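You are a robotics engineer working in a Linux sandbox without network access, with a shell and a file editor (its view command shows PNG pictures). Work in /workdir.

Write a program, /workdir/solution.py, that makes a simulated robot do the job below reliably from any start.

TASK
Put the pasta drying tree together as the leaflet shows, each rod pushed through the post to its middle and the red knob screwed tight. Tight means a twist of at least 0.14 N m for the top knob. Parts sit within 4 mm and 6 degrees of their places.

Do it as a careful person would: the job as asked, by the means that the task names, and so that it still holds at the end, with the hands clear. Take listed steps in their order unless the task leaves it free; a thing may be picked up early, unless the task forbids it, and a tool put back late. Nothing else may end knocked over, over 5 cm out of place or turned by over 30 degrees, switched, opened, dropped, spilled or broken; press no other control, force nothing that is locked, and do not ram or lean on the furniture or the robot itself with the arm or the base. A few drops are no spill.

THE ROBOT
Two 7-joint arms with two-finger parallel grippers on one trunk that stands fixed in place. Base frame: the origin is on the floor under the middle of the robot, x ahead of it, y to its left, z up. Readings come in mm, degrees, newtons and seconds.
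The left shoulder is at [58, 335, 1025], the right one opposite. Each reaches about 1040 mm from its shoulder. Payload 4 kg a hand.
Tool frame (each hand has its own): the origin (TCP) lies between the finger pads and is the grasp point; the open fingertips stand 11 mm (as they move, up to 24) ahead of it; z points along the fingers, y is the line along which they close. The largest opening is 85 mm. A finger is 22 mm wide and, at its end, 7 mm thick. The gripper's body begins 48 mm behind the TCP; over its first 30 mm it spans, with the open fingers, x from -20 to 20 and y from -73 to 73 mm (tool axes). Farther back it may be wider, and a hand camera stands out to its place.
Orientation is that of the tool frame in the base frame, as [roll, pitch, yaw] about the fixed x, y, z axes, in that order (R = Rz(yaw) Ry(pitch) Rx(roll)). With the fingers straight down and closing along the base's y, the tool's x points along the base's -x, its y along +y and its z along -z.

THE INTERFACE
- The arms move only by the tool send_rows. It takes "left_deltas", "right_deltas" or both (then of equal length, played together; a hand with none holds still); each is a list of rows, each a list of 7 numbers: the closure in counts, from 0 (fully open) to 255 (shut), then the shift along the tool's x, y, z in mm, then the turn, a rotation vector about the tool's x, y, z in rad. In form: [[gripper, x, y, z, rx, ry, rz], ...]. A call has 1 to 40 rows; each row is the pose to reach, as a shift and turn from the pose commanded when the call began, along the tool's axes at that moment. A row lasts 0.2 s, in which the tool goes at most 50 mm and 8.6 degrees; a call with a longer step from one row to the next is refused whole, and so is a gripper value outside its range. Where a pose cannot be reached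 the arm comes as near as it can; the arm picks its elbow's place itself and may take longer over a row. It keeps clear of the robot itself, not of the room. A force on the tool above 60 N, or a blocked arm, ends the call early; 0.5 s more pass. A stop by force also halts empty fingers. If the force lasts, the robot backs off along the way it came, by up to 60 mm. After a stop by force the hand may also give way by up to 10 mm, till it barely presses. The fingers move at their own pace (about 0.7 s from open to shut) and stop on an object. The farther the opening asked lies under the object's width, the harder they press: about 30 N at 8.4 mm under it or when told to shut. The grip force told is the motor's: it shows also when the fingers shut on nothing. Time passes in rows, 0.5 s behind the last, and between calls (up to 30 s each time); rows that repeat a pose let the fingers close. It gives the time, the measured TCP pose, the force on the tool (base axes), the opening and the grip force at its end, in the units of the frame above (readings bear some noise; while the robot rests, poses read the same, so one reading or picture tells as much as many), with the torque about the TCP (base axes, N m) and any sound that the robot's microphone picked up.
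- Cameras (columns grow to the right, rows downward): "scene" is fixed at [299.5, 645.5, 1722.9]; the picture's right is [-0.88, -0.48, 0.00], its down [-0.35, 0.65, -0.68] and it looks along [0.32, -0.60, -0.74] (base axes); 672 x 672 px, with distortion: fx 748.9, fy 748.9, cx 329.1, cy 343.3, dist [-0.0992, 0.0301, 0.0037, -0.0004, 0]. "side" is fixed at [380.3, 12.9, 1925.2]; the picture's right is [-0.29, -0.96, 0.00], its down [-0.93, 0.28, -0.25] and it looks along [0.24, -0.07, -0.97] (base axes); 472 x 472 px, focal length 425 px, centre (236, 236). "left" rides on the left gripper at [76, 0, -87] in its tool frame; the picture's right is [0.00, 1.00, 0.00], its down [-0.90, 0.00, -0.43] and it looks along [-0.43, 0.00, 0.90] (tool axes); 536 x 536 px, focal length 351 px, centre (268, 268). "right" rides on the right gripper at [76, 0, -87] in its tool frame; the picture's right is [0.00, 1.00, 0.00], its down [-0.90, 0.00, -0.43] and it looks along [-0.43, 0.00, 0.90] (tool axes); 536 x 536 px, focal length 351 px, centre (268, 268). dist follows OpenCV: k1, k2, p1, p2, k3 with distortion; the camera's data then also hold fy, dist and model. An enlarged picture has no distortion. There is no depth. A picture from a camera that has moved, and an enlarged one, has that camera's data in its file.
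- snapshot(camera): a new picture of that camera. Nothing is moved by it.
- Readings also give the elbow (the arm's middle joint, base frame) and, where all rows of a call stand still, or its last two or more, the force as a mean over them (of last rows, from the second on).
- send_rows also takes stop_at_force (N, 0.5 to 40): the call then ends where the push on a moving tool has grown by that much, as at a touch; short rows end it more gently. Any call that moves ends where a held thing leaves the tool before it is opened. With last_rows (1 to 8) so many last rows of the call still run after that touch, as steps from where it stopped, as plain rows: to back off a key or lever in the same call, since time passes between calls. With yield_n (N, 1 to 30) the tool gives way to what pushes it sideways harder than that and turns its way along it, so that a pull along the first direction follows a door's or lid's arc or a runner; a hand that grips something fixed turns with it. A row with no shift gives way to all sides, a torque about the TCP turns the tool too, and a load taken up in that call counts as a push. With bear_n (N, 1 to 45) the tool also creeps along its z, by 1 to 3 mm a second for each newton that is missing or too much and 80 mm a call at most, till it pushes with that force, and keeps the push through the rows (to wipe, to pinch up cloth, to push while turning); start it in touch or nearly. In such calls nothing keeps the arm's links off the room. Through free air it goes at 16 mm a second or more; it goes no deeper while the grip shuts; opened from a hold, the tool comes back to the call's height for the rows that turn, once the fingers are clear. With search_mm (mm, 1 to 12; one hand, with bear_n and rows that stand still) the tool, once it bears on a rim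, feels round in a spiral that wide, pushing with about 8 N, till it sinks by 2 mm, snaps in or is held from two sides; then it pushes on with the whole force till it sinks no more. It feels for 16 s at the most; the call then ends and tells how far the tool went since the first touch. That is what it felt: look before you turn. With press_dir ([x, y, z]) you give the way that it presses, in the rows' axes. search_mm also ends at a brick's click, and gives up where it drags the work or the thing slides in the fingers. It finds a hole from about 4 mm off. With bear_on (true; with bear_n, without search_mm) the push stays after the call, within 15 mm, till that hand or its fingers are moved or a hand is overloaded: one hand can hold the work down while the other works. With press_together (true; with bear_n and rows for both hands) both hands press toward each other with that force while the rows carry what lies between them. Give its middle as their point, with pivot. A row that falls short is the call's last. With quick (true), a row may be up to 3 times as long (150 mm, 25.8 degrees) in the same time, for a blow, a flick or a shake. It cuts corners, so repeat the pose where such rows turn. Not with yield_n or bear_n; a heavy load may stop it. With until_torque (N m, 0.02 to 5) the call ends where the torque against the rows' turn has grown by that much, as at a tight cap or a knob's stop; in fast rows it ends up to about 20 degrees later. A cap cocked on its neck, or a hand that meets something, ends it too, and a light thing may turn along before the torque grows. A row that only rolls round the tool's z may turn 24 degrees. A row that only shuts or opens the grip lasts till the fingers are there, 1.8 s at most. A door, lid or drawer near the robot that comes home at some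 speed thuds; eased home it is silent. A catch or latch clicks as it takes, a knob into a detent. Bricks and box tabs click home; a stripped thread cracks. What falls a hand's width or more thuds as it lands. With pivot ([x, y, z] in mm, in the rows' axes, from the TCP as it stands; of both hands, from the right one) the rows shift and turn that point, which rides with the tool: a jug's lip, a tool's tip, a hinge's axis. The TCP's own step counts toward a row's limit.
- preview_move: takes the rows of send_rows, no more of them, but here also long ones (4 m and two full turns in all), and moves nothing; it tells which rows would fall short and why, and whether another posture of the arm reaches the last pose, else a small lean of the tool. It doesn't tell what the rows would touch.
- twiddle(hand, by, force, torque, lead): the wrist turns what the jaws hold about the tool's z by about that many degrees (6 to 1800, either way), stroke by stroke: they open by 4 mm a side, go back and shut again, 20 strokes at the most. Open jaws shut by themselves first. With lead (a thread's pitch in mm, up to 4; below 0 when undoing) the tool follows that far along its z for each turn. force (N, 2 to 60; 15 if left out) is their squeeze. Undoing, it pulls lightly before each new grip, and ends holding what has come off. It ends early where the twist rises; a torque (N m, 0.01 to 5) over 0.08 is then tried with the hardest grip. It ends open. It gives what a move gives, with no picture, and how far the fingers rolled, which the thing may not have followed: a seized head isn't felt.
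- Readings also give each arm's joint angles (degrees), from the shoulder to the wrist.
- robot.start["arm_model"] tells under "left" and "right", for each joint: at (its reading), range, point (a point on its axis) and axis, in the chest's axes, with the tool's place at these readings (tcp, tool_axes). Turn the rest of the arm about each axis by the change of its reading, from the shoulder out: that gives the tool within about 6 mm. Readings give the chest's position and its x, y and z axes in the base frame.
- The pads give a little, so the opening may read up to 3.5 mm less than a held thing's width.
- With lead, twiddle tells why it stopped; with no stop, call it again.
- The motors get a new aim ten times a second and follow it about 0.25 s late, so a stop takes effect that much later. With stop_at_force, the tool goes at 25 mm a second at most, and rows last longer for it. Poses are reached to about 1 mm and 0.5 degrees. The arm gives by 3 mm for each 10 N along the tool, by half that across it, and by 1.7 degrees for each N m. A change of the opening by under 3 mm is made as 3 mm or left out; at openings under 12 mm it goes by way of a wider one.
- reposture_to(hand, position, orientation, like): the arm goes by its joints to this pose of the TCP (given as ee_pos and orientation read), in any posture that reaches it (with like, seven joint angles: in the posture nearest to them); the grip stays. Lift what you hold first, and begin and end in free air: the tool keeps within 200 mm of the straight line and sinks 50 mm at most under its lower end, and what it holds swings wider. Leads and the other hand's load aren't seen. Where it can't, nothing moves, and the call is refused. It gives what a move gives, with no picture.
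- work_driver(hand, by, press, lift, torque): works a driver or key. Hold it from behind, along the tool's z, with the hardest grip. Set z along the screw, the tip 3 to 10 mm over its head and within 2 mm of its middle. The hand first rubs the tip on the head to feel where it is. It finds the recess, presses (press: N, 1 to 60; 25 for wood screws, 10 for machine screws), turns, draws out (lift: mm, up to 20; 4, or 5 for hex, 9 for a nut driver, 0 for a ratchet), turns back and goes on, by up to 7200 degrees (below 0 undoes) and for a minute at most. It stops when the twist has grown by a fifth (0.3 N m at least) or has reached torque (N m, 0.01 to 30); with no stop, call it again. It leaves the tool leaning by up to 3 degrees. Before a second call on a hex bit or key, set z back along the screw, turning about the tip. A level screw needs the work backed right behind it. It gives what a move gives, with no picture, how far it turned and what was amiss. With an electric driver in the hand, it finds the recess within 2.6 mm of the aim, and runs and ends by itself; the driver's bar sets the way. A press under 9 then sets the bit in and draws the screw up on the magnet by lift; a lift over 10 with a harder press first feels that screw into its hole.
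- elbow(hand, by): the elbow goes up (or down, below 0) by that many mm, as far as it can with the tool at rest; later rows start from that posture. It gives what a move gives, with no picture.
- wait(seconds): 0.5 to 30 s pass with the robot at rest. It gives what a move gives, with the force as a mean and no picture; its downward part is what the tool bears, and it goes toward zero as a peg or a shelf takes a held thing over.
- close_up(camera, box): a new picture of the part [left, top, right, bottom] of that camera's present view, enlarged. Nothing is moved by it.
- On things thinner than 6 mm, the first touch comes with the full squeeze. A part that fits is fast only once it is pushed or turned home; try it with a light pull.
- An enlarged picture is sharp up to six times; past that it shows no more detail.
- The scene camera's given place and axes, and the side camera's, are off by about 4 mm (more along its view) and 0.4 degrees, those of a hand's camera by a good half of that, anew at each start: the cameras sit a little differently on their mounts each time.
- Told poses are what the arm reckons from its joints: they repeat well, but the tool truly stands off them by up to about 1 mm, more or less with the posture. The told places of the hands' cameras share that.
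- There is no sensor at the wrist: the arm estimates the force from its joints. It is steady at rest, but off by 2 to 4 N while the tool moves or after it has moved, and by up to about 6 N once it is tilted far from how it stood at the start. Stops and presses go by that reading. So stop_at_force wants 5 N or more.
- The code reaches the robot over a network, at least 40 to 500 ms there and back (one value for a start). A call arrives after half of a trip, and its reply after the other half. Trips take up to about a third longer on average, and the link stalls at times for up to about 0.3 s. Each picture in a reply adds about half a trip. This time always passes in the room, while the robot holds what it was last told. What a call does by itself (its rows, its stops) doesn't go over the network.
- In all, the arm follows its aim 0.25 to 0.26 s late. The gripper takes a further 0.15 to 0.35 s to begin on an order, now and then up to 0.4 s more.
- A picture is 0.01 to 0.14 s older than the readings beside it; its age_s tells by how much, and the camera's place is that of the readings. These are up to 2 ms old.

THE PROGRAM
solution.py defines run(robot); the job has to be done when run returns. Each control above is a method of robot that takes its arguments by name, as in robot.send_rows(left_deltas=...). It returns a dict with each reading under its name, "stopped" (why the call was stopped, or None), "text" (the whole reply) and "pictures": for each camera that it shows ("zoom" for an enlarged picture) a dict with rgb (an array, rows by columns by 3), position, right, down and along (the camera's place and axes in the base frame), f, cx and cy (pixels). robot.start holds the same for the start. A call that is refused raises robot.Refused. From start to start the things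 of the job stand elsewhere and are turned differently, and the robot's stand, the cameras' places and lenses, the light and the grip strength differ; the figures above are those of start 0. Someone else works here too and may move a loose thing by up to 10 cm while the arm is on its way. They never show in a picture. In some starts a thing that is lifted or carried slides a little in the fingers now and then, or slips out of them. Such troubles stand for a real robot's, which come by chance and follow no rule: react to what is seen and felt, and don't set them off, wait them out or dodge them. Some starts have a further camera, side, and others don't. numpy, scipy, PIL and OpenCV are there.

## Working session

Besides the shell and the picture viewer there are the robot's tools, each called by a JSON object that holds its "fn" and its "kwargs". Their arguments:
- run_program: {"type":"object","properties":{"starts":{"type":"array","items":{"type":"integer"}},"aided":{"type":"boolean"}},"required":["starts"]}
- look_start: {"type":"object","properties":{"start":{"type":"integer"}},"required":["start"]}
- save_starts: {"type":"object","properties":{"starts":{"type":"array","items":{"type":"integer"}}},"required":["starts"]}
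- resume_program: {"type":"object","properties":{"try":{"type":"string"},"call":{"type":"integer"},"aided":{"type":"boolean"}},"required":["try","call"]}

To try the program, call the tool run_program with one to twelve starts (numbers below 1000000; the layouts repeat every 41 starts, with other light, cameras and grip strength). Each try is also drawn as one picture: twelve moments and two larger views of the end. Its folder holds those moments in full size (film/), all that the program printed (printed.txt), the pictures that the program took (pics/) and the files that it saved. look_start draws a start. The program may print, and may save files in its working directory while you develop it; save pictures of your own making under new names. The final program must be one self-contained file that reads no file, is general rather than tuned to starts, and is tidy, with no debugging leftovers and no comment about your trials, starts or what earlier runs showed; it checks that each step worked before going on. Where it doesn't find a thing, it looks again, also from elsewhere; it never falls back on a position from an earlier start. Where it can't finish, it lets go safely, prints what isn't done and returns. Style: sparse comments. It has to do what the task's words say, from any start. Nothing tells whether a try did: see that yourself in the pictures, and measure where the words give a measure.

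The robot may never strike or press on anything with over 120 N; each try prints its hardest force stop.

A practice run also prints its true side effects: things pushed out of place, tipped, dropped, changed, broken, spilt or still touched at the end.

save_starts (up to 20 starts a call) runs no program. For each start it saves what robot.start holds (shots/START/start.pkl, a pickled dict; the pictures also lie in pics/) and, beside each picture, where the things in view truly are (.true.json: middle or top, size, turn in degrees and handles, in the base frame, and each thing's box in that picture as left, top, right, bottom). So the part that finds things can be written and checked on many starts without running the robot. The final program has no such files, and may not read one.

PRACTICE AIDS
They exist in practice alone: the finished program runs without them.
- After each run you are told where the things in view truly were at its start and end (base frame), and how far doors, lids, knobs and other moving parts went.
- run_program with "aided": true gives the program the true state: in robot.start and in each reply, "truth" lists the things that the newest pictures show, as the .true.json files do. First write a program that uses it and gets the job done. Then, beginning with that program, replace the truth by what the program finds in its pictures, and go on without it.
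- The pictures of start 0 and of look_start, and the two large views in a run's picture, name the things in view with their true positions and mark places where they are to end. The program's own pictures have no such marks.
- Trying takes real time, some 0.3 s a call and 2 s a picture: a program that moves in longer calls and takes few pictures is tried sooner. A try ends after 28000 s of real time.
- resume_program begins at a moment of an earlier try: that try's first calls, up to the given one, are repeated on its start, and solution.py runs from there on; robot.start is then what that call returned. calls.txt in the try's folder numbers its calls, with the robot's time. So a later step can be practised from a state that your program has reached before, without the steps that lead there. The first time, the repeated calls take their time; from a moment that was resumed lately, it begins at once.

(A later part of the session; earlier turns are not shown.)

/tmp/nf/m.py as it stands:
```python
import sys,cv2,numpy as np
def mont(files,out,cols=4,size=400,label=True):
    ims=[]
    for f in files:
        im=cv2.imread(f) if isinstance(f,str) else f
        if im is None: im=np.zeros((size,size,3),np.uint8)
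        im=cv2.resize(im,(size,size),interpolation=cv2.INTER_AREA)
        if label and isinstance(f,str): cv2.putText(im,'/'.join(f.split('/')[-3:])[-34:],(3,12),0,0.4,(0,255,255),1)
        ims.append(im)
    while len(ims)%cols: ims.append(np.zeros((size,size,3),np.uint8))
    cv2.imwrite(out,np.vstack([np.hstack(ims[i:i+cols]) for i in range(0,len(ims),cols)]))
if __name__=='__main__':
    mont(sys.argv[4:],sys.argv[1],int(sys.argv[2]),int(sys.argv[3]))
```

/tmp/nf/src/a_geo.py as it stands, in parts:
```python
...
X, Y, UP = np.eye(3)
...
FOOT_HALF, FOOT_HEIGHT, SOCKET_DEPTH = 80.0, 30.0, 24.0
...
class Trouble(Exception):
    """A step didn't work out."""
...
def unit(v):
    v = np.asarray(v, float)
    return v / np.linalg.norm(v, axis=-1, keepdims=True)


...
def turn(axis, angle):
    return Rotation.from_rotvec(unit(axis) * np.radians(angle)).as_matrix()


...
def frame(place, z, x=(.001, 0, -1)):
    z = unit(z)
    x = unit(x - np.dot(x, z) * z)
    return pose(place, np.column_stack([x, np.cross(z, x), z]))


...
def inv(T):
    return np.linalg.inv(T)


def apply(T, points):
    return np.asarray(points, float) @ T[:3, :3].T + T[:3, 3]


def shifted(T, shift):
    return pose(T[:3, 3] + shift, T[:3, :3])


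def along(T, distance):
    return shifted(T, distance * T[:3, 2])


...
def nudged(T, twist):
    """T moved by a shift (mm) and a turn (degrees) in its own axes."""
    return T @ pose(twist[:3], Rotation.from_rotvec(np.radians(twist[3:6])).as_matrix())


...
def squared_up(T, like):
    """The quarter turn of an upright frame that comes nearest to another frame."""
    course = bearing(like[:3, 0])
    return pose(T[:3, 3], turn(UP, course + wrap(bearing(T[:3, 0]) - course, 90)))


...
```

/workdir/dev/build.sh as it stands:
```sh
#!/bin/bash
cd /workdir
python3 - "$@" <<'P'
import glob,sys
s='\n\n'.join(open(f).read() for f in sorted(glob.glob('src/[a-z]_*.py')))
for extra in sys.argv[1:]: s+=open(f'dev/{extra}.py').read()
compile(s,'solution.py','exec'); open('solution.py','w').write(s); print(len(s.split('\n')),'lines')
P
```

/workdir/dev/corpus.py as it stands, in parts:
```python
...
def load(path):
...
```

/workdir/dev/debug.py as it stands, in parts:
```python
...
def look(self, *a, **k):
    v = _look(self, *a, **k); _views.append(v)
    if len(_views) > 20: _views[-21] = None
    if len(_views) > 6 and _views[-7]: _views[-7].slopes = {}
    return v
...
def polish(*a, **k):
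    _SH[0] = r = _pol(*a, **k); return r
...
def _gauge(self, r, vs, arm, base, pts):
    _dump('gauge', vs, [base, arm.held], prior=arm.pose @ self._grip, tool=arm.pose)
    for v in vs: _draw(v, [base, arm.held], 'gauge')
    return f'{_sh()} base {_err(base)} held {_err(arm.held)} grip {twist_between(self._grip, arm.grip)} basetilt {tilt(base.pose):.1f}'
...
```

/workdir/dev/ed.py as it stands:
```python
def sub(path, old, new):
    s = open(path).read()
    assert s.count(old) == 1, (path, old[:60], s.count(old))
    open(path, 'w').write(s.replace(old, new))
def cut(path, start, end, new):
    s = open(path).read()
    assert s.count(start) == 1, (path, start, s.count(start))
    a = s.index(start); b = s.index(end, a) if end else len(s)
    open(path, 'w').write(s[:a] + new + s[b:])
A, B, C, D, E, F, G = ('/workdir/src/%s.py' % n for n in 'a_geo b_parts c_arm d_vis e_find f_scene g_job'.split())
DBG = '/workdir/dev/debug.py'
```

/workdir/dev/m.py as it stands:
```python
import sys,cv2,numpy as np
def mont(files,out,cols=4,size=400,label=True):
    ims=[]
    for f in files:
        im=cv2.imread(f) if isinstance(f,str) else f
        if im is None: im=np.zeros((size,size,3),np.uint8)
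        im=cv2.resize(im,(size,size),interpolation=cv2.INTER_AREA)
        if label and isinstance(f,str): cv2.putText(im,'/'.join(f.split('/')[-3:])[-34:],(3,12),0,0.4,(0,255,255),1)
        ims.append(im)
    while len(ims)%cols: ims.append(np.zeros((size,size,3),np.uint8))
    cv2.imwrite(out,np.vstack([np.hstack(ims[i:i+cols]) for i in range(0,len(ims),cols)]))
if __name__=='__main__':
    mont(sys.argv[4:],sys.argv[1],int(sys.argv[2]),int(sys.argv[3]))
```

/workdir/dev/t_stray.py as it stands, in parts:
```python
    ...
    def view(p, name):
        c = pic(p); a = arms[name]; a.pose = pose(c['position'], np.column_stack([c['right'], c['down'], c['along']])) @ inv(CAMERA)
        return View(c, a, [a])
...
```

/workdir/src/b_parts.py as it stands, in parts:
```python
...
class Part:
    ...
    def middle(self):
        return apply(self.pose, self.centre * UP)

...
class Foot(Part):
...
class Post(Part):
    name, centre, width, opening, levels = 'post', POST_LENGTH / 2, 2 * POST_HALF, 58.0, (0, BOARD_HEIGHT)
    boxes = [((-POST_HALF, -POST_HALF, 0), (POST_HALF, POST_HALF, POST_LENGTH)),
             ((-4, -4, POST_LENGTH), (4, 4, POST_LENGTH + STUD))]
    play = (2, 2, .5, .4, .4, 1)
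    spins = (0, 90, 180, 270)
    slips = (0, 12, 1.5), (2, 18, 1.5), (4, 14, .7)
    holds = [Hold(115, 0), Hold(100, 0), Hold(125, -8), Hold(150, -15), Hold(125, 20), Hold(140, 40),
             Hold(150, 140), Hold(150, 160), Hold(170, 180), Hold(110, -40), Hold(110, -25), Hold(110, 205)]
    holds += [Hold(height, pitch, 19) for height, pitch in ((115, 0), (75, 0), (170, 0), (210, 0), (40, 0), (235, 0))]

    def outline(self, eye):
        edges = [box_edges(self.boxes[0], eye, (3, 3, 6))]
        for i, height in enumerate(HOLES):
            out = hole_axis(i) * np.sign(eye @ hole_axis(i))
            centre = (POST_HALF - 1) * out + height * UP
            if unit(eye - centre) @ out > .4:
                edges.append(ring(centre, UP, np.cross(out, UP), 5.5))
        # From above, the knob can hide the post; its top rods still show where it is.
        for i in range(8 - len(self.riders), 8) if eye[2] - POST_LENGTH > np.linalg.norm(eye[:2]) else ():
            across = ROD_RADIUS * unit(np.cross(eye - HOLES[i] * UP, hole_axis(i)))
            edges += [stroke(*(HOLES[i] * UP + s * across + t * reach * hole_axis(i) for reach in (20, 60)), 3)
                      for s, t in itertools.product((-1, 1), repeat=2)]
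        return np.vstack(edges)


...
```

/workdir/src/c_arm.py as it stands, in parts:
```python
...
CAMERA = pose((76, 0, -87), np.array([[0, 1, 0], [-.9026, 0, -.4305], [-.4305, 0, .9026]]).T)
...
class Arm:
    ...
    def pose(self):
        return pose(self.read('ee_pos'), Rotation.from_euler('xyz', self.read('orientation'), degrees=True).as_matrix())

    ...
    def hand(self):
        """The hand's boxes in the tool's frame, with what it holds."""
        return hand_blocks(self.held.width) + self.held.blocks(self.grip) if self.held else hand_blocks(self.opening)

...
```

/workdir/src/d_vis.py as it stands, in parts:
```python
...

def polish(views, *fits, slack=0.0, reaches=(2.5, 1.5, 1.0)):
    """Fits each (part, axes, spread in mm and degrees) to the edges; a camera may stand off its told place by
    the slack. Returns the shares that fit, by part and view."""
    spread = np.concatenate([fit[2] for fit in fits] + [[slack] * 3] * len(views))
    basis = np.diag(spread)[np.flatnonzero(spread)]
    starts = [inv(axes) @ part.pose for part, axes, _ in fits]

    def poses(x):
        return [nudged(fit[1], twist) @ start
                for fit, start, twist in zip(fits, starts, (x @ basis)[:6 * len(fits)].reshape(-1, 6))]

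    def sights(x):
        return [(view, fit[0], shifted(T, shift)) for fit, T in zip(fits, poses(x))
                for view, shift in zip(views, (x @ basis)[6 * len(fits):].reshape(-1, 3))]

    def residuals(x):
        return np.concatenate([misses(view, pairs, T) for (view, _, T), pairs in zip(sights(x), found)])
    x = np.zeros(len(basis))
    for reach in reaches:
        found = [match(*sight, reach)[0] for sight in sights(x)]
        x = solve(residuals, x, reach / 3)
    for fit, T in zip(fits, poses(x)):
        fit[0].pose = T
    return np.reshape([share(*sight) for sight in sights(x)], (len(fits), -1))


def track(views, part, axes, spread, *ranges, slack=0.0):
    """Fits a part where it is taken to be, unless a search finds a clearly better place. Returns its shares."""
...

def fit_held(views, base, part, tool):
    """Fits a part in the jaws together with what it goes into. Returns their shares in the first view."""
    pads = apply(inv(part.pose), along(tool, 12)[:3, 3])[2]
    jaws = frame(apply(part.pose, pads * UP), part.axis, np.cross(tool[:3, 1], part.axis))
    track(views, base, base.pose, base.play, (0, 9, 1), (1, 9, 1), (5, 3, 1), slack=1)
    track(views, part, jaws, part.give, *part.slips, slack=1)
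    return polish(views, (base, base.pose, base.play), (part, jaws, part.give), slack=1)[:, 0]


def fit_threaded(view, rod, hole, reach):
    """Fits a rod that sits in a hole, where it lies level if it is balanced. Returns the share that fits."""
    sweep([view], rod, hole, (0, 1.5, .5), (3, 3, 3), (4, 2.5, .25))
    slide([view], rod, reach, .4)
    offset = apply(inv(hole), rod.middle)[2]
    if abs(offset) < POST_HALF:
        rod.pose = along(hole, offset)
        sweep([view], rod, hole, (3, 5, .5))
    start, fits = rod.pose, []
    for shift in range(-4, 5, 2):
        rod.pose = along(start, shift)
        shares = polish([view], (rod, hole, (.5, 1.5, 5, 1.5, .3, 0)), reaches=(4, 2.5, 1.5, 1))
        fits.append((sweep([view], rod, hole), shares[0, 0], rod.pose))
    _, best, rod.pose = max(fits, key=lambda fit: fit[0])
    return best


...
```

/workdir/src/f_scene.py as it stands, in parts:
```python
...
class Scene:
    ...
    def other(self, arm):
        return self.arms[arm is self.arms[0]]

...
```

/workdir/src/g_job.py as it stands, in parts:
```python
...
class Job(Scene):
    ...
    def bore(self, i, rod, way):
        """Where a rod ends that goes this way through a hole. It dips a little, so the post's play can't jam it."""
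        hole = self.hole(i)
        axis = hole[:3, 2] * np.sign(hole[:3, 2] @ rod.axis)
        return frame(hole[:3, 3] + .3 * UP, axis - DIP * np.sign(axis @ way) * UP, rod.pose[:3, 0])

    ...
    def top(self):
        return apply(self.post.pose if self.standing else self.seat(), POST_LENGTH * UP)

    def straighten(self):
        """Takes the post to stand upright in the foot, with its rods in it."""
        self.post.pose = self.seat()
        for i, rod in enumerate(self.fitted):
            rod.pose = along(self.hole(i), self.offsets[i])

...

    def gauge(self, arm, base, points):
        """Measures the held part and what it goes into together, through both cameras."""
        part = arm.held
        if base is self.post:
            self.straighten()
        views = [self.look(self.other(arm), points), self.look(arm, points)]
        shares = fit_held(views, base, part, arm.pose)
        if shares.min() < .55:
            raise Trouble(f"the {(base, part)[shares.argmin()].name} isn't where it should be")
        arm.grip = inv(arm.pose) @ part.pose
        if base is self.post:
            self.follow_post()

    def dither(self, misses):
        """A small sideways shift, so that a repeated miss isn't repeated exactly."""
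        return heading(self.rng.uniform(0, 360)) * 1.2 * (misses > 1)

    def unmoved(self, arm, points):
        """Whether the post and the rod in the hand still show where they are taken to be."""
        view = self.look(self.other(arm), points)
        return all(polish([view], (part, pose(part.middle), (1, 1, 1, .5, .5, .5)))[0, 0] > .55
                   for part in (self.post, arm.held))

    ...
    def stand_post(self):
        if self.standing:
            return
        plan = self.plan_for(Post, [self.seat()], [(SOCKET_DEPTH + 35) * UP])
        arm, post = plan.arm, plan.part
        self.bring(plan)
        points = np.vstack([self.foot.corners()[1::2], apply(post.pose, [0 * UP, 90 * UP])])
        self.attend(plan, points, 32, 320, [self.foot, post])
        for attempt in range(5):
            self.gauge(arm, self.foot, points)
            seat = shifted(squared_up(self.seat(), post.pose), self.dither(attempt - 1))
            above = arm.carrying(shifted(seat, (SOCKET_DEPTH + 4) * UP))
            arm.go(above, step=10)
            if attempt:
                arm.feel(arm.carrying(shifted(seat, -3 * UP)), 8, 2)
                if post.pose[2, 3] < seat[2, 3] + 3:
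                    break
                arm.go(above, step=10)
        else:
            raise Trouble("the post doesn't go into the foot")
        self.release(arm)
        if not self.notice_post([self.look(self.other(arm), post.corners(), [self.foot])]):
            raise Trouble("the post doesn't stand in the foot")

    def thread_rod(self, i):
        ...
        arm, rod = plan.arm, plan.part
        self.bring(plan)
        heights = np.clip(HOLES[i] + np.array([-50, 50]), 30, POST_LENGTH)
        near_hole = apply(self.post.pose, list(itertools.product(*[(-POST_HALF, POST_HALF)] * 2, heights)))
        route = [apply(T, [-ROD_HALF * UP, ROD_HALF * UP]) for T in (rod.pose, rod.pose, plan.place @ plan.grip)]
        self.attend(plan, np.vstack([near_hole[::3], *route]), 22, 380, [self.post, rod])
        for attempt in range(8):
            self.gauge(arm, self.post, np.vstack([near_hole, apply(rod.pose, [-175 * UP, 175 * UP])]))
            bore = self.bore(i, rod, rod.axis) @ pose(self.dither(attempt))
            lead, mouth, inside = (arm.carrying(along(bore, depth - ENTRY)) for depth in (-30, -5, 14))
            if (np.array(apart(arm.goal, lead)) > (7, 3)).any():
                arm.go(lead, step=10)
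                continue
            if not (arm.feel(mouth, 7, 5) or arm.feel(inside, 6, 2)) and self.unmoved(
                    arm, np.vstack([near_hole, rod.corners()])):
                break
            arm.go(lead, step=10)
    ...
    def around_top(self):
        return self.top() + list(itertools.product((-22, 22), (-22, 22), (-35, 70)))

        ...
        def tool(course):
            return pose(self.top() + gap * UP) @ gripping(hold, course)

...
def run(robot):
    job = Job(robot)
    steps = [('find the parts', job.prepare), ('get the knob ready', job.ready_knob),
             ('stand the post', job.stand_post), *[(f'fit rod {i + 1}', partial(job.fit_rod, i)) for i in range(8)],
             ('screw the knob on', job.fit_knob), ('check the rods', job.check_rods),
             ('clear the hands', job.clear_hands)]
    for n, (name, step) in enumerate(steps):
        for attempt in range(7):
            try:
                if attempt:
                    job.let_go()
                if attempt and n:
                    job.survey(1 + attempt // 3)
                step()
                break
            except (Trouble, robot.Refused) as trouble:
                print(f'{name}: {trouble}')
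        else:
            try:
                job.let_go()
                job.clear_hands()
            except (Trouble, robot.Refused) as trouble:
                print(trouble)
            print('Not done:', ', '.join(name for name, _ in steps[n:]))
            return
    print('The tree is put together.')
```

```bash
cd /workdir && rm -rf src_bak_043 && cp -r src src_bak_043 && cat dev/off.py | head -30 && cd dev && python3 - <<'P'
from ed import *
import ed; print([ (k,v) for k,v in vars(ed).items() if len(k)<=3 and k.isupper()])
sub(D,'''def polish(views, *fits, slack=0.0, reaches=(2.5, 1.5, 1.0)):
    """Fits each (part, axes, spread in mm and degrees) to the edges; a camera may stand off its told place by
    the slack. Returns the shares that fit, by part and view."""
    spread = np.concatenate([fit[2] for fit in fits] + [[slack] * 3] * len(views))
    basis = np.diag(spread)[np.flatnonzero(spread)]
    starts = [inv(axes) @ part.pose for part, axes, _ in fits]

    def poses(x):
        return [nudged(fit[1], twist) @ start
                for fit, start, twist in zip(fits, starts, (x @ basis)[:6 * len(fits)].reshape(-1, 6))]
''','''def polish(views, *fits, slack=0.0, reaches=(2.5, 1.5, 1.0), stacked=False):
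    """Fits each (part, axes, spread in mm and degrees) to the edges; a camera may stand off its told place by
    the slack. If stacked, the first part carries the second. Returns the shares that fit, by part and view."""
    spread = np.concatenate([fit[2] for fit in fits] + [np.repeat(np.broadcast_to(slack, len(views)), 3)])
    basis = np.diag(spread)[np.flatnonzero(spread)]

    def poses(x):
        moves = [nudged(fit[1], twist) @ inv(fit[1]) for fit, twist in zip(fits, (x @ basis).reshape(-1, 3)[:2 * len(fits)].reshape(-1, 6))]
        if stacked:
            moves[1] = moves[0] @ moves[1]
        return [move @ fit[0].pose for move, fit in zip(moves, fits)]
''')
P
cd /workdir && dev/build.sh && cat > dev/t_across.py <<'P'
from corpus import *
import itertools
N = {Foot: ('marble foot', -15), Post: ('drilled post', 131), Rod: ('drying rod', 0), Knob: ('top knob', 20)}
def err(d, part):
    name, c = N[type(part)]; ts = d['truth'].get(name)
    return min((apply(part.pose, c * UP) - t['centre'] for t in ts), key=np.linalg.norm) if ts else np.full(3, np.nan)
def under(post, like):
    return squared_up(pose(np.r_[post.pose[:2, 3], 770], post.pose[:3, :3]), like)
def jaws_of(part, tool):
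    pads = apply(inv(part.pose), along(tool, 12)[:3, 3])[2]
    return frame(apply(part.pose, pads * UP), part.axis, np.cross(tool[:3, 1], part.axis))
def old(vs, foot, post, part, tool):
    s = fit_held(vs, post, part, tool); return s, np.nan
def chain(slack, rel=(.3, .3, .4, .4, .4, .7)):
    def f(vs, foot, post, part, tool):
        jaws = jaws_of(part, tool)
        track(vs[::-1], foot, foot.pose, foot.play, (0, 9, 1), (1, 9, 1), (5, 3, 1), slack=1)
        post.pose = shifted(foot.pose, -SOCKET_DEPTH * UP)
        facing = frame(post.pose[:3, 3], UP, vs[0].eye - post.middle)
        track(vs, post, facing, rel, (3, 1.2, .2), slack=slack)
        track(vs, part, jaws, part.give, *part.slips, slack=slack)
        s = polish(vs, (foot, foot.pose, foot.play), (post, post.pose, rel), (part, jaws, part.give), slack=slack, stacked=True)
        return s[1:, 0], s[0, 1]
    return f
V = dict(old=old, c11=chain(1), c21=chain((2, .7)))
if __name__ == '__main__':
    rng = np.random.default_rng(1); rows = []
    files = sorted(sum((glob.glob(f'/workdir/runs/{p}*/d*_gauge.pkl') for p in sys.argv[2:]), []))
    for f in files:
        d = load(f); post, part = d['parts']; vs = d['views']
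        if not isinstance(post, Post) or len(vs) < 2 or not d['truth'].get('drilled post'): continue
        foot = Foot(pose()); B = post.pose; rec = part.pose
        for v in vs: v.screens = [(foot if t == 'foot' else t, b) for t, b in v.screens]
        F0 = next(b[0] for t, b in vs[0].screens if t is foot); F0 = squared_up(pose(np.r_[F0[:2, 3], 770], F0[:3, :3]), B)
        sight = unit((part.middle - vs[0].eye) * [1, 1, 0]); a = unit(np.cross(UP, part.axis)) if isinstance(part, Rod) else sight
        a = a * np.sign(a @ sight)
        e = err(d, part) - err(d, post); out = [e @ a, e[2], np.nan, np.nan]
        if not np.linalg.norm(e) < 12: continue
        for k, fn in V.items():
            foot.pose = F0; post.pose = shifted(F0, -SOCKET_DEPTH * UP); part.pose = d['prior']
            s, sf = fn(vs, foot, post, part, d['tool'])
            e = err(d, part) - err(d, post); out += [e @ a, e[2], s.min(), sf]
        rows.append((d['path'], part.name, part.middle[2], out))
    pickle.dump((['rec'] + list(V), rows), open(sys.argv[1], 'wb'))
P
cat > dev/t_across_sum.py <<'P'
import pickle,sys,numpy as np
rows=[]
for f in sys.argv[1:]:
    names,r=pickle.load(open(f,'rb')); rows+=r
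np.set_printoptions(precision=1,suppress=True,linewidth=200)
A=np.array([r[3] for r in rows]).reshape(len(rows),-1,4); z=np.array([r[2] for r in rows]); kind=np.array([r[1] for r in rows])
for label,m in (('rod1',(kind=='rod')&(z<840)),('rod2-3',(kind=='rod')&(z>=840)&(z<880)),('rod4-8',(kind=='rod')&(z>=880)),('knob',kind=='knob')):
    print(label,m.sum())
    for k,n in enumerate(names):
        a=A[m,k]
        if len(a): print(f'  {n:6s} across mean {a[:,0].mean():.2f} rms {np.sqrt((a[:,0]**2).mean()):.2f} max {abs(a[:,0]).max():.1f} >2: {(abs(a[:,0])>2).sum()}  up mean {a[:,1].mean():.2f} rms {np.sqrt((a[:,1]**2).mean()):.2f}  share<.55 {(a[:,2]<.55).sum()} <.7 {(a[:,2]<.7).sum()} foot<.5 {(a[:,3]<.5).sum()}')
for r,a in zip(rows,A):
    if abs(a[-1,0])>2 or a[-1,2]<.6 or a[-1,3]<.5: print(r[0][:-10],r[1],round(r[2]),a[:,0],a[:,1],(a[1:,2]*100).round(),round(a[-1,3],2))
P
cd dev; (OMP_NUM_THREADS=1 python3 t_across.py /tmp/x1.pkl 044 037 034 033 032 031 & OMP_NUM_THREADS=1 python3 t_across.py /tmp/x2.pkl 030 029 028 027 026; wait); python3 t_across_sum.py /tmp/x1.pkl /tmp/x2.pkl | head -70
```

```text
import json,glob,os,sys,time
for f in sorted(glob.glob('/workdir/src/[a-z]_*.py')): exec(compile(open(f).read(),f,'exec'))
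from m import mont
np.set_printoptions(precision=2,suppress=True,linewidth=170)
class FA:
    def __init__(s,name): s.name=name; s.mount=np.eye(4); s.pose=np.eye(4)
    def blocks(s): return placed(s.pose,hand_blocks(85))
def pic(path):
    c=json.load(open(path[:-4]+'.json')); c={k:(np.array(v) if isinstance(v,list) else v) for k,v in c.items()}
    c['rgb']=cv2.imread(path)[...,::-1].copy(); return c
def views(run):
    log=json.load(open(run+'/log.json')); P=[pic(p) for p in sorted(glob.glob(run+'/pics/*.png')) if '/000_' not in p]
    arms={n:FA(n) for n in('left','right')}; out=[]; T=[]
    for e in log:
        p=min(P,key=lambda p:np.abs(p['position']-e['pos']).sum()+abs(p['f']-e['f'])); a=arms[e['arm']]; a.pose=np.array(e['pose'])
        v=View(p,a,[a]); v.tag=e['tag']; out.append(v)
        for t in e['truth']:
            if not any(u['name']==t['name'] and u['centre']==t['centre'] for u in T): T.append(t)
    return out,T
def draw(v,parts,k=1):
    im=cv2.resize(v.rgb[...,::-1].astype(np.uint8),None,fx=k,fy=k,interpolation=cv2.INTER_CUBIC)
    for part in parts:
        if part is None: continue
        p,n=v.edges(part,part.pose)
        for u in v.project(apply(part.pose,p)): cv2.circle(im,tuple((((u+.5)*k-.5)*16).astype(int).tolist()),12,(0,255,0),-1,cv2.LINE_AA,4)
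    return im
[('A', '/workdir/src/a_geo.py'), ('B', '/workdir/src/b_parts.py'), ('C', '/workdir/src/c_arm.py'), ('D', '/workdir/src/d_vis.py'), ('E', '/workdir/src/e_find.py'), ('F', '/workdir/src/f_scene.py'), ('G', '/workdir/src/g_job.py'), ('DBG', '/workdir/dev/debug.py')]
2019 lines
rod1 58
  rec    across mean -1.57 rms 2.75 max 5.6 >2: 20  up mean 0.12 rms 0.80  share<.55 0 <.7 0 foot<.5 0
  old    across mean -1.47 rms 2.92 max 6.1 >2: 21  up mean 0.19 rms 0.83  share<.55 2 <.7 4 foot<.5 0
  c11    across mean -0.28 rms 1.18 max 5.7 >2: 2  up mean -0.11 rms 0.60  share<.55 28 <.7 33 foot<.5 2
  c21    across mean -0.31 rms 1.24 max 5.8 >2: 2  up mean -0.13 rms 0.64  share<.55 33 <.7 40 foot<.5 4
rod2-3 74
  rec    across mean -0.43 rms 0.78 max 2.0 >2: 0  up mean -0.01 rms 0.55  share<.55 0 <.7 0 foot<.5 0
  old    across mean -0.32 rms 0.82 max 3.6 >2: 2  up mean 0.04 rms 0.57  share<.55 3 <.7 14 foot<.5 0
  c11    across mean -0.28 rms 0.70 max 1.7 >2: 0  up mean 0.05 rms 0.47  share<.55 11 <.7 22 foot<.5 0
  c21    across mean -0.27 rms 0.68 max 1.7 >2: 0  up mean 0.08 rms 0.48  share<.55 29 <.7 43 foot<.5 1
rod4-8 205
  rec    across mean -0.46 rms 1.05 max 4.0 >2: 11  up mean 0.28 rms 0.74  share<.55 0 <.7 0 foot<.5 0
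  old    across mean -0.30 rms 0.98 max 5.1 >2: 7  up mean 0.26 rms 2.03  share<.55 18 <.7 32 foot<.5 0
  c11    across mean -0.16 rms 0.66 max 1.5 >2: 0  up mean 0.17 rms 2.00  share<.55 42 <.7 74 foot<.5 2
  c21    across mean -0.16 rms 0.66 max 1.5 >2: 0  up mean 0.19 rms 1.99  share<.55 93 <.7 140 foot<.5 6
knob 72
  rec    across mean -0.22 rms 1.18 max 3.2 >2: 10  up mean 0.38 rms 0.59  share<.55 0 <.7 0 foot<.5 0
  old    across mean -0.30 rms 1.68 max 3.9 >2: 18  up mean 0.42 rms 0.65  share<.55 8 <.7 17 foot<.5 0
  c11    across mean -0.41 rms 0.82 max 1.8 >2: 0  up mean 0.40 rms 0.55  share<.55 7 <.7 13 foot<.5 9
  c21    across mean -0.44 rms 0.79 max 1.9 >2: 0  up mean 0.47 rms 0.60  share<.55 16 <.7 23 foot<.5 5
031_start48/d021 rod 831 [2.7 3.2 0.3 0.2] [-1.3 -1.4 -0.1  0. ] [87. 22. 53.] 0.87
031_start48/d057 rod 951 [0.5 0.5 0.5 0.5] [0.7 0.7 0.6 0.6] [69. 51. 30.] 0.9
031_start57/d028 rod 890 [-0.3 -1.5 -0.7 -0.7] [-0.6 -0.5 -0.7 -0.7] [76. 79. 33.] 0.95
031_start57/d033 rod 911 [-0.9 -0.9 -0.8 -0.7] [-0.3 -0.3 -0.3 -0.3] [96. 91. 19.] 0.88
031_start57/d038 rod 931 [-0.6 -0.7 -0.4 -0.4] [0.8 0.8 0.6 0.6] [87. 86. 56.] 1.0
031_start57/d048 rod 970 [0.5 0.5 0.7 0.7] [ 0.   0.  -0.2 -0.2] [83. 81. 35.] 0.96
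031_start57/d053 knob 1060 [-0.4 -1.5 -1.4 -1.4] [0.  0.3 0.2 0.2] [70. 52. 45.] 1.0
031_start57/d055 knob 1033 [ 0.1 -1.4 -1.8 -1.7] [0.1 0.5 0.5 0.5] [63. 81. 49.] 1.0
032_start57/d018 rod 851 [-0.4 -0.4 -0.3 -0.3] [-0.1 -0.1 -0.1 -0.1] [71. 72. 56.] 0.98
032_start57/d027 rod 875 [-0.2 -0.2 -0.3 -0.3] [-0.2 -0.2  0.   0. ] [95. 93. 49.] 0.87
032_start57/d032 rod 891 [ 0.4 -0.5 -0.2 -0.3] [0.3 0.4 0.4 0.4] [79. 68. 49.] 1.0
032_start57/d037 rod 910 [-0.4 -0.4 -0.3 -0.2] [-0.4 -0.4 -0.5 -0.5] [91. 88. 51.] 0.89
032_start57/d052 rod 970 [0.5 0.5 0.6 0.6] [ 0.1  0.1 -0.   0. ] [73. 65. 31.] 0.98
032_start57/d057 knob 1060 [-0.7 -1.6 -1.8 -1.9] [0.7 0.9 0.9 0.9] [66. 49. 37.] 1.0
032_start57/d059 knob 1034 [-0.2 -1.1 -1.8 -1.8] [0.7 0.9 1.  1. ] [90. 88. 56.] 1.0
032_start82/d013 rod 831 [-0.5 -0.8 -0.5 -0.5] [-0.6 -0.7 -0.8 -0.8] [74. 73. 29.] 0.87
032_start82/d018 rod 837 [-0.1 -0.2 -0.5 -0.6] [-1.8 -1.6  0.4  0.4] [37. 11.  8.] 1.0
032_start82/d020 rod 856 [0.6 0.5 0.4 0.4] [0.6 0.1 0.3 1. ] [45. 57. 45.] 1.0
032_start82/d025 rod 870 [-0.4 -0.3 -0.2 -0.3] [0.3 0.3 0.1 0.1] [89. 80. 33.] 0.9
032_start82/d035 rod 911 [ 0.3  0.  -0.3 -0.3] [-0.4 -0.4 -0.4 -0.4] [90. 91. 57.] 1.0
032_start82/d040 rod 933 [-0.7 -0.6 -0.7 -0.7] [0.6 0.5 0.6 0.7] [88. 52. 46.] 0.93
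032_start82/d045 rod 950 [-1.8 -1.8 -1.5 -1.5] [0.5 0.5 0.2 0.2] [85. 81. 50.] 0.98
032_start83/d013 rod 830 [-0.1 -0.   1.1  1. ] [ 0.4  0.4 -0.2 -0.2] [97. 34. 14.] 0.93
032_start83/d023 rod 870 [-0.7 -0.7 -0.3 -0.2] [ 0.4  0.4 -0.2 -0.3] [91. 82. 31.] 0.8
032_start83/d050 rod 950 [0.3 0.3 0.8 0.8] [ 0.1  0.1 -0.4 -0.4] [92. 81. 24.] 0.95
032_start86/d033 rod 891 [0.7 0.6 0.7 0.7] [-0.1 -0.1 -0.2 -0.2] [57. 54. 34.] 0.81
032_start86/d043 rod 932 [-0.1 -0.1  0.   0. ] [0.9 0.9 0.8 0.8] [69. 52. 49.] 0.98
032_start86/d048 rod 951 [-0.5 -0.5 -0.5 -0.5] [0.1 0.1 0.1 0. ] [83. 80. 56.] 0.76
032_start86/d053 rod 971 [0.3 0.3 0.4 0.4] [0.2 0.3 0.2 0.2] [75. 62. 56.] 0.97
033_start84/d023 rod 851 [-1.6 -2.  -1.6 -1.6] [-0.1 -0.  -0.  -0. ] [87. 85. 28.] 0.74
033_start84/d040 rod 892 [-1.1 -1.1 -1.  -1.1] [0.3 0.3 0.3 0.4] [72. 56. 29.] 0.77
033_start84/d050 rod 931 [-0.8 -0.8 -0.7 -0.7] [0.3 0.1 0.1 0. ] [53. 52. 24.] 0.93
033_start84/d055 rod 952 [0.6 0.6 0.6 0.6] [-0.4 -0.4 -0.5 -0.5] [92. 81. 24.] 0.96
033_start85/d028 rod 851 [-0.6 -0.6 -0.2 -0.2] [ 0.4  0.4 -0.2 -0.1] [92. 14. 15.] 0.96
033_start85/d045 rod 891 [0.7 0.7 0.9 0.9] [0.7 0.7 0.1 0. ] [82. 29. 14.] 0.92
033_start85/d050 rod 911 [0.  0.  0.2 0.2] [ 0.3  0.3 -0.2 -0.3] [92. 79. 47.] 0.96
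033_start85/d055 rod 931 [0.6 0.6 0.7 0.7] [ 0.3  0.3 -0.1 -0.1] [92. 19. 10.] 0.97
033_start85/d060 rod 951 [0.1 0.  0.1 0.1] [ 0.2  0.2 -0.  -0. ] [87. 88. 51.] 0.93
033_start85/d065 rod 971 [-0.   0.1  0.2  0.2] [0.5 0.5 0.2 0.2] [85. 26.  4.] 0.92
033_start85/d068 rod 974 [0.7 0.6 0.9 0.9] [ 0.   0.  -0.2 -0.2] [76. 24.  9.] 0.94
033_start85/d081 knob 1064 [ 0.3  1.  -0.1 -0.3] [-0.4 -0.4 -0.2 -0.2] [96. 88. 68.] 0.0
033_start85/d083 knob 1034 [ 0.1  0.3 -0.6 -0.7] [0.2 0.2 0.4 0.4] [96. 80. 35.] 0.67
033_start88/d073 knob 1062 [-0.5 -0.6 -1.1 -1.3] [0.8 0.8 0.9 1. ] [55. 65. 50.] 1.0
033_start88/d075 knob 1034 [ 0.2  0.3 -0.9 -1. ] [ 0.  -0.   0.2  0.2] [66. 56. 52.] 1.0
034_start87/d018 rod 831 [0.  0.  0.4 0.4] [-0.1 -0.1 -0.3 -0.3] [82. 78. 23.] 0.93
034_start87/d028 rod 870 [0.6 0.7 0.9 0.9] [ 0.1  0.1 -0.1 -0.1] [81. 68. 23.] 0.9
034_start87/d045 rod 911 [-0.2 -0.2  0.9  0.8] [ 0.4  0.4 -0.1 -0.1] [92. 79. 58.] 0.62
034_start87/d064 rod 945 [-1.3 -1.2 -0.2 -0.3] [1.  0.9 0.4 0.4] [93. 83. 52.] 0.94
034_start87/d066 rod 953 [-0.1 -0.1  0.1  0.1] [-0.1 -0.2 -0.6 -0.6] [92. 71. 36.] 0.79
034_start90/d018 rod 830 [1.3 1.  0.9 0.9] [-0.5 -0.4 -0.4 -0.4] [72. 81. 21.] 0.4Traceback (most recent call last):
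  File "/workdir/dev/t_across_sum.py", line 13, in <module>
    if abs(a[-1,0])>2 or a[-1,2]<.6 or a[-1,3]<.5: print(r[0][:-10],r[1],round(r[2]),a[:,0],a[:,1],(a[1:,2]*100).round(),round(a[-1,3],2))
                                                   ~~~~~^^^^^^^^^^^^^^^^^^^^^^^^^^^^^^^^^^^^^^^^^^^^^^^^^^^^^^^^^^^^^^^^^^^^^^^^^^^^^^^^^^
BrokenPipeError: [Errno 32] Broken pipe
```

```bash
cd /workdir/dev && python3 - <<'P'
from ed import *
sub(D,'''    basis = np.diag(spread)[np.flatnonzero(spread)]

    def poses(x):
        moves = [nudged(fit[1], twist) @ inv(fit[1]) for fit, twist in zip(fits, (x @ basis).reshape(-1, 3)[:2 * len(fits)].reshape(-1, 6))]
        if stacked:
            moves[1] = moves[0] @ moves[1]
        return [move @ fit[0].pose for move, fit in zip(moves, fits)]
''','''    basis = np.diag(spread)[np.flatnonzero(spread)]
    starts = [part.pose for part, _, _ in fits]

    def poses(x):
        twists = (x @ basis)[:6 * len(fits)].reshape(-1, 6)
        moves = [nudged(axes, twist) @ inv(axes) for (_, axes, _), twist in zip(fits, twists)]
        if stacked:
            moves[1] = moves[0] @ moves[1]
        return [move @ start for move, start in zip(moves, starts)]
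''')
P
sed -i 's/if abs(a\[-1,0\])>2 or a\[-1,2\]<.6 or a\[-1,3\]<.5/if abs(a[-1,0])>1.9 or a[-1,2]<.66 or abs(a[-1,1])>2/' t_across_sum.py
(OMP_NUM_THREADS=1 python3 t_across.py /tmp/x1.pkl 044 037 034 033 032 031 & OMP_NUM_THREADS=1 python3 t_across.py /tmp/x2.pkl 030 029 028 027 026; wait); python3 t_across_sum.py /tmp/x1.pkl /tmp/x2.pkl | head -50
```

```text
rod1 58
  rec    across mean -1.57 rms 2.75 max 5.6 >2: 20  up mean 0.12 rms 0.80  share<.55 0 <.7 0 foot<.5 0
  old    across mean -1.40 rms 2.88 max 6.1 >2: 21  up mean 0.18 rms 0.82  share<.55 0 <.7 1 foot<.5 0
  c11    across mean -0.12 rms 0.70 max 1.9 >2: 0  up mean -0.18 rms 0.49  share<.55 0 <.7 1 foot<.5 0
  c21    across mean -0.12 rms 0.69 max 1.9 >2: 0  up mean -0.20 rms 0.51  share<.55 0 <.7 1 foot<.5 0
rod2-3 75
  rec    across mean -0.45 rms 0.80 max 2.0 >2: 0  up mean -0.00 rms 0.55  share<.55 0 <.7 0 foot<.5 0
  old    across mean -0.27 rms 0.70 max 1.7 >2: 0  up mean 0.03 rms 0.54  share<.55 0 <.7 3 foot<.5 0
  c11    across mean -0.29 rms 0.71 max 1.7 >2: 0  up mean 0.05 rms 0.46  share<.55 0 <.7 4 foot<.5 0
  c21    across mean -0.29 rms 0.70 max 1.7 >2: 0  up mean 0.06 rms 0.48  share<.55 1 <.7 4 foot<.5 0
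rod4-8 204
  rec    across mean -0.45 rms 1.05 max 4.0 >2: 11  up mean 0.28 rms 0.74  share<.55 0 <.7 0 foot<.5 0
  old    across mean -0.29 rms 0.86 max 3.8 >2: 7  up mean 0.36 rms 1.50  share<.55 3 <.7 6 foot<.5 0
  c11    across mean -0.14 rms 0.65 max 1.5 >2: 0  up mean 0.26 rms 1.44  share<.55 3 <.7 9 foot<.5 0
  c21    across mean -0.15 rms 0.65 max 1.5 >2: 0  up mean 0.28 rms 1.48  share<.55 3 <.7 9 foot<.5 0
knob 72
  rec    across mean -0.22 rms 1.18 max 3.2 >2: 10  up mean 0.38 rms 0.59  share<.55 0 <.7 0 foot<.5 0
  old    across mean -0.57 rms 1.22 max 3.3 >2: 11  up mean 0.48 rms 0.65  share<.55 0 <.7 0 foot<.5 0
  c11    across mean -0.42 rms 0.82 max 1.8 >2: 0  up mean 0.40 rms 0.55  share<.55 0 <.7 0 foot<.5 5
  c21    across mean -0.44 rms 0.79 max 1.8 >2: 0  up mean 0.47 rms 0.61  share<.55 0 <.7 0 foot<.5 5
032_start82/d020 rod 856 [0.6 0.5 0.4 0.4] [0.6 0.1 0.3 1. ] [55. 56. 53.] 0.97
032_start86/d033 rod 891 [0.7 0.6 0.7 0.7] [-0.1 -0.1 -0.2 -0.2] [61. 64. 63.] 0.86
034_start91/d060 rod 984 [0.3 0.3 0.3 0.3] [ 0.4 -0.9 -1.   0. ] [48. 51. 42.] 0.94
037_start22/d027 rod 852 [-1.5 -1.5 -1.3 -1.2] [0.7 0.7 0.5 0.6] [71. 70. 63.] 0.83
026_start15/d033 rod 872 [-0.4 -0.  -0.3 -0.4] [0.1 0.2 0.8 0.8] [67. 65. 59.] 0.8
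026_start15/d038 rod 893 [-0.5 -0.   0.2  0.2] [2.6 2.6 2.3 2.2] [91. 93. 93.] 0.95
026_start15/d049 rod 933 [-0.1 -0.1  0.   0. ] [2.4 2.5 2.1 2.1] [83. 85. 85.] 0.95
030_start60/d045 rod 966 [ 0.1  0.3  0.3 -1.2] [ 0.1 18.3 18.3 19. ] [40. 38. 29.] 0.99
030_start60/d047 rod 961 [0.5 0.3 0.3 0.4] [-0.5  5.7  5.3  5.2] [43. 46. 42.] 0.97
```

```bash
cd /workdir/dev && python3 - <<'P'
from ed import *
sub(D,"[np.repeat(np.broadcast_to(slack, len(views)), 3)])","[[slack] * 3] * len(views))")
cut(D,'def fit_held(views, base, part, tool):','def fit_threaded(','''def fit_held(views, foot, post, part, tool):
    """Fits a part in the jaws together with the foot and the post, if that stands. The first view is from the side,
    the second from the holding hand. Returns the shares of what the part goes into and of itself, from the side."""
    pads = apply(inv(part.pose), along(tool, 12)[:3, 3])[2]
    jaws = frame(apply(part.pose, pads * UP), part.axis, np.cross(tool[:3, 1], part.axis))
    track(views[::-1] if post else views, foot, foot.pose, foot.play, (0, 9, 1), (1, 9, 1), (5, 3, 1), slack=1)
    fits = [(foot, foot.pose, foot.play)]
    if post:
        post.pose = shifted(foot.pose, -SOCKET_DEPTH * UP)
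        track(views, post, frame(post.pose[:3, 3], UP, views[0].eye - post.middle), post.play, (3, 1.2, .2), slack=1)
        fits.append((post, post.pose, post.play))
    track(views, part, jaws, part.give, *part.slips, slack=1)
    return polish(views, *fits, (part, jaws, part.give), slack=1, stacked=bool(post))[-2:, 0]


''')
sub(B,"    play = (2, 2, .5, .4, .4, 1)\n","    play = (.3, .3, .4, .4, .4, .7)\n")
cut(G,'    def gauge(self, arm, base, points):','    def unmoved(','''    def gauge(self, arm, base, points):
        """Measures the held part and what it goes into together, through both cameras."""
        part = arm.held
        if self.standing:
            self.straighten()
        views = [self.look(self.other(arm), points), self.look(arm, points)]
        shares = fit_held(views, self.foot, self.standing and self.post, part, arm.pose)
        if shares.min() < .55:
            raise Trouble(f"the {(base, part)[shares.argmin()].name} isn't where it should be")
        arm.grip = inv(arm.pose) @ part.pose

    def dither(self, arm, misses):
        """A sideways shift that grows with the misses, about along the line of sight, where a fit is least sure."""
        sight, axis = arm.held.middle - (self.other(arm).pose @ CAMERA)[:3, 3], arm.held.axis
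        way = turn(axis, self.rng.uniform(-35, 35)) @ unit(sight - sight @ axis * axis)
        return way * 1.5 * max(misses // 2, 0) * (-1) ** misses

''')
sub(G,'''        for attempt in range(5):
            self.gauge(arm, self.foot, points)
            seat = shifted(squared_up(self.seat(), post.pose), self.dither(attempt - 1))''','''        for attempt in range(7):
            self.gauge(arm, self.foot, points)
            seat = shifted(squared_up(self.seat(), post.pose), self.dither(arm, attempt - 1))''')
sub(G,"bore = self.bore(i, rod, rod.axis) @ pose(self.dither(attempt))","bore = shifted(self.bore(i, rod, rod.axis), self.dither(arm, attempt))")
sub(G,'''        for attempt in range(5):
            self.gauge(arm, self.post, self.around_top())
            seat = frame(self.top() + self.dither(attempt - 1), self.post.axis, knob.pose[:3, 0])''','''        for attempt in range(7):
            self.gauge(arm, self.post, self.around_top())
            seat = frame(self.top() + self.dither(arm, attempt - 1), self.post.axis, knob.pose[:3, 0])''')
P
cd /workdir; grep -n "follow_post\|\.play\b" src/*.py | grep -v "arm.play\|self.play"; s=33; ls runs/043_start$s/pics | grep -v json | sed 's/.png//; s/_zoom//' | tail -150 | tr '\n' ' '
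```

```text
src/d_vis.py:207:    track(views[::-1] if post else views, foot, foot.pose, foot.play, (0, 9, 1), (1, 9, 1), (5, 3, 1), slack=1)
src/d_vis.py:208:    fits = [(foot, foot.pose, foot.play)]
src/d_vis.py:211:        track(views, post, frame(post.pose[:3, 3], UP, views[0].eye - post.middle), post.play, (3, 1.2, .2), slack=1)
src/d_vis.py:212:        fits.append((post, post.pose, post.play))
src/g_job.py:36:    def follow_post(self):
src/g_job.py:139:            self.follow_post()
src/g_job.py:295:        self.follow_post()
300 308 321 322 325 329 335 345 346 349 354 359 370 371 375 379 385 396 397 400 404 409 421 422 425 429 436 447 448 451 455 460 472 473 476 480 488 505 506 508 509 514 517 538 544 551 557 563 569 580 586 592 598 605 610 616 622 629 635 645 651 655 657 660 662 664 666 668 670 672 674 680_left 685_left 690_right 694_right 700 705 708 713 717 723 748 752 754 756 758 760 762 764 766 768 770 774 776 778 780 782 784 786 788 790 792 796 798 800 803 805 807 809 811 813 815 819 821 823 825 827 829 831 833 835 837 843_left 848_left 853_right 857_right 863 869 872 877 881 885 906 908 910 912 914 916 918 920 923 932 935 939 942 945 976 979 982 985 
```

```bash
cd /workdir && R=runs/043_start33/pics; python3 dev/m.py /tmp/a.png 4 380 $R/517_zoom.png $R/538_zoom.png $R/544_zoom.png $R/651_zoom.png $R/674_zoom.png $R/723_zoom.png $R/748_zoom.png $R/770_zoom.png $R/792_zoom.png $R/815_zoom.png $R/837_zoom.png $R/923_zoom.png; for n in 517 651 674 837; do cat $R/${n}_zoom.json; echo; done
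```

```text
{"position": [644.4, 220.3, 1084.9], "right": [-0.9393, -0.3431, -0.0028], "down": [-0.1427, 0.3979, -0.9063], "along": [0.312, -0.8509, -0.4226], "f": 1094.1, "cx": 273.1, "cy": 479.9, "age_s": 0.082}
{"position": [644.5, 219.3, 1085.4], "right": [-0.9393, -0.3432, -0.0027], "down": [-0.1428, 0.3979, -0.9063], "along": [0.312, -0.8508, -0.4227], "f": 1093.5, "cx": 275.5, "cy": 475.3, "age_s": 0.075}
{"position": [644.5, 219.1, 1085.3], "right": [-0.9394, -0.343, -0.0026], "down": [-0.1428, 0.3979, -0.9063], "along": [0.3118, -0.8509, -0.4227], "f": 1092.8, "cx": 276.6, "cy": 475.5, "age_s": 0.085}
{"position": [645.8, 220.9, 1085.8], "right": [-0.94, -0.3411, -0.0002], "down": [-0.1436, 0.3963, -0.9069], "along": [0.3094, -0.8524, -0.4216], "f": 1094.1, "cx": 273.8, "cy": 473.7, "age_s": 0.074}
```

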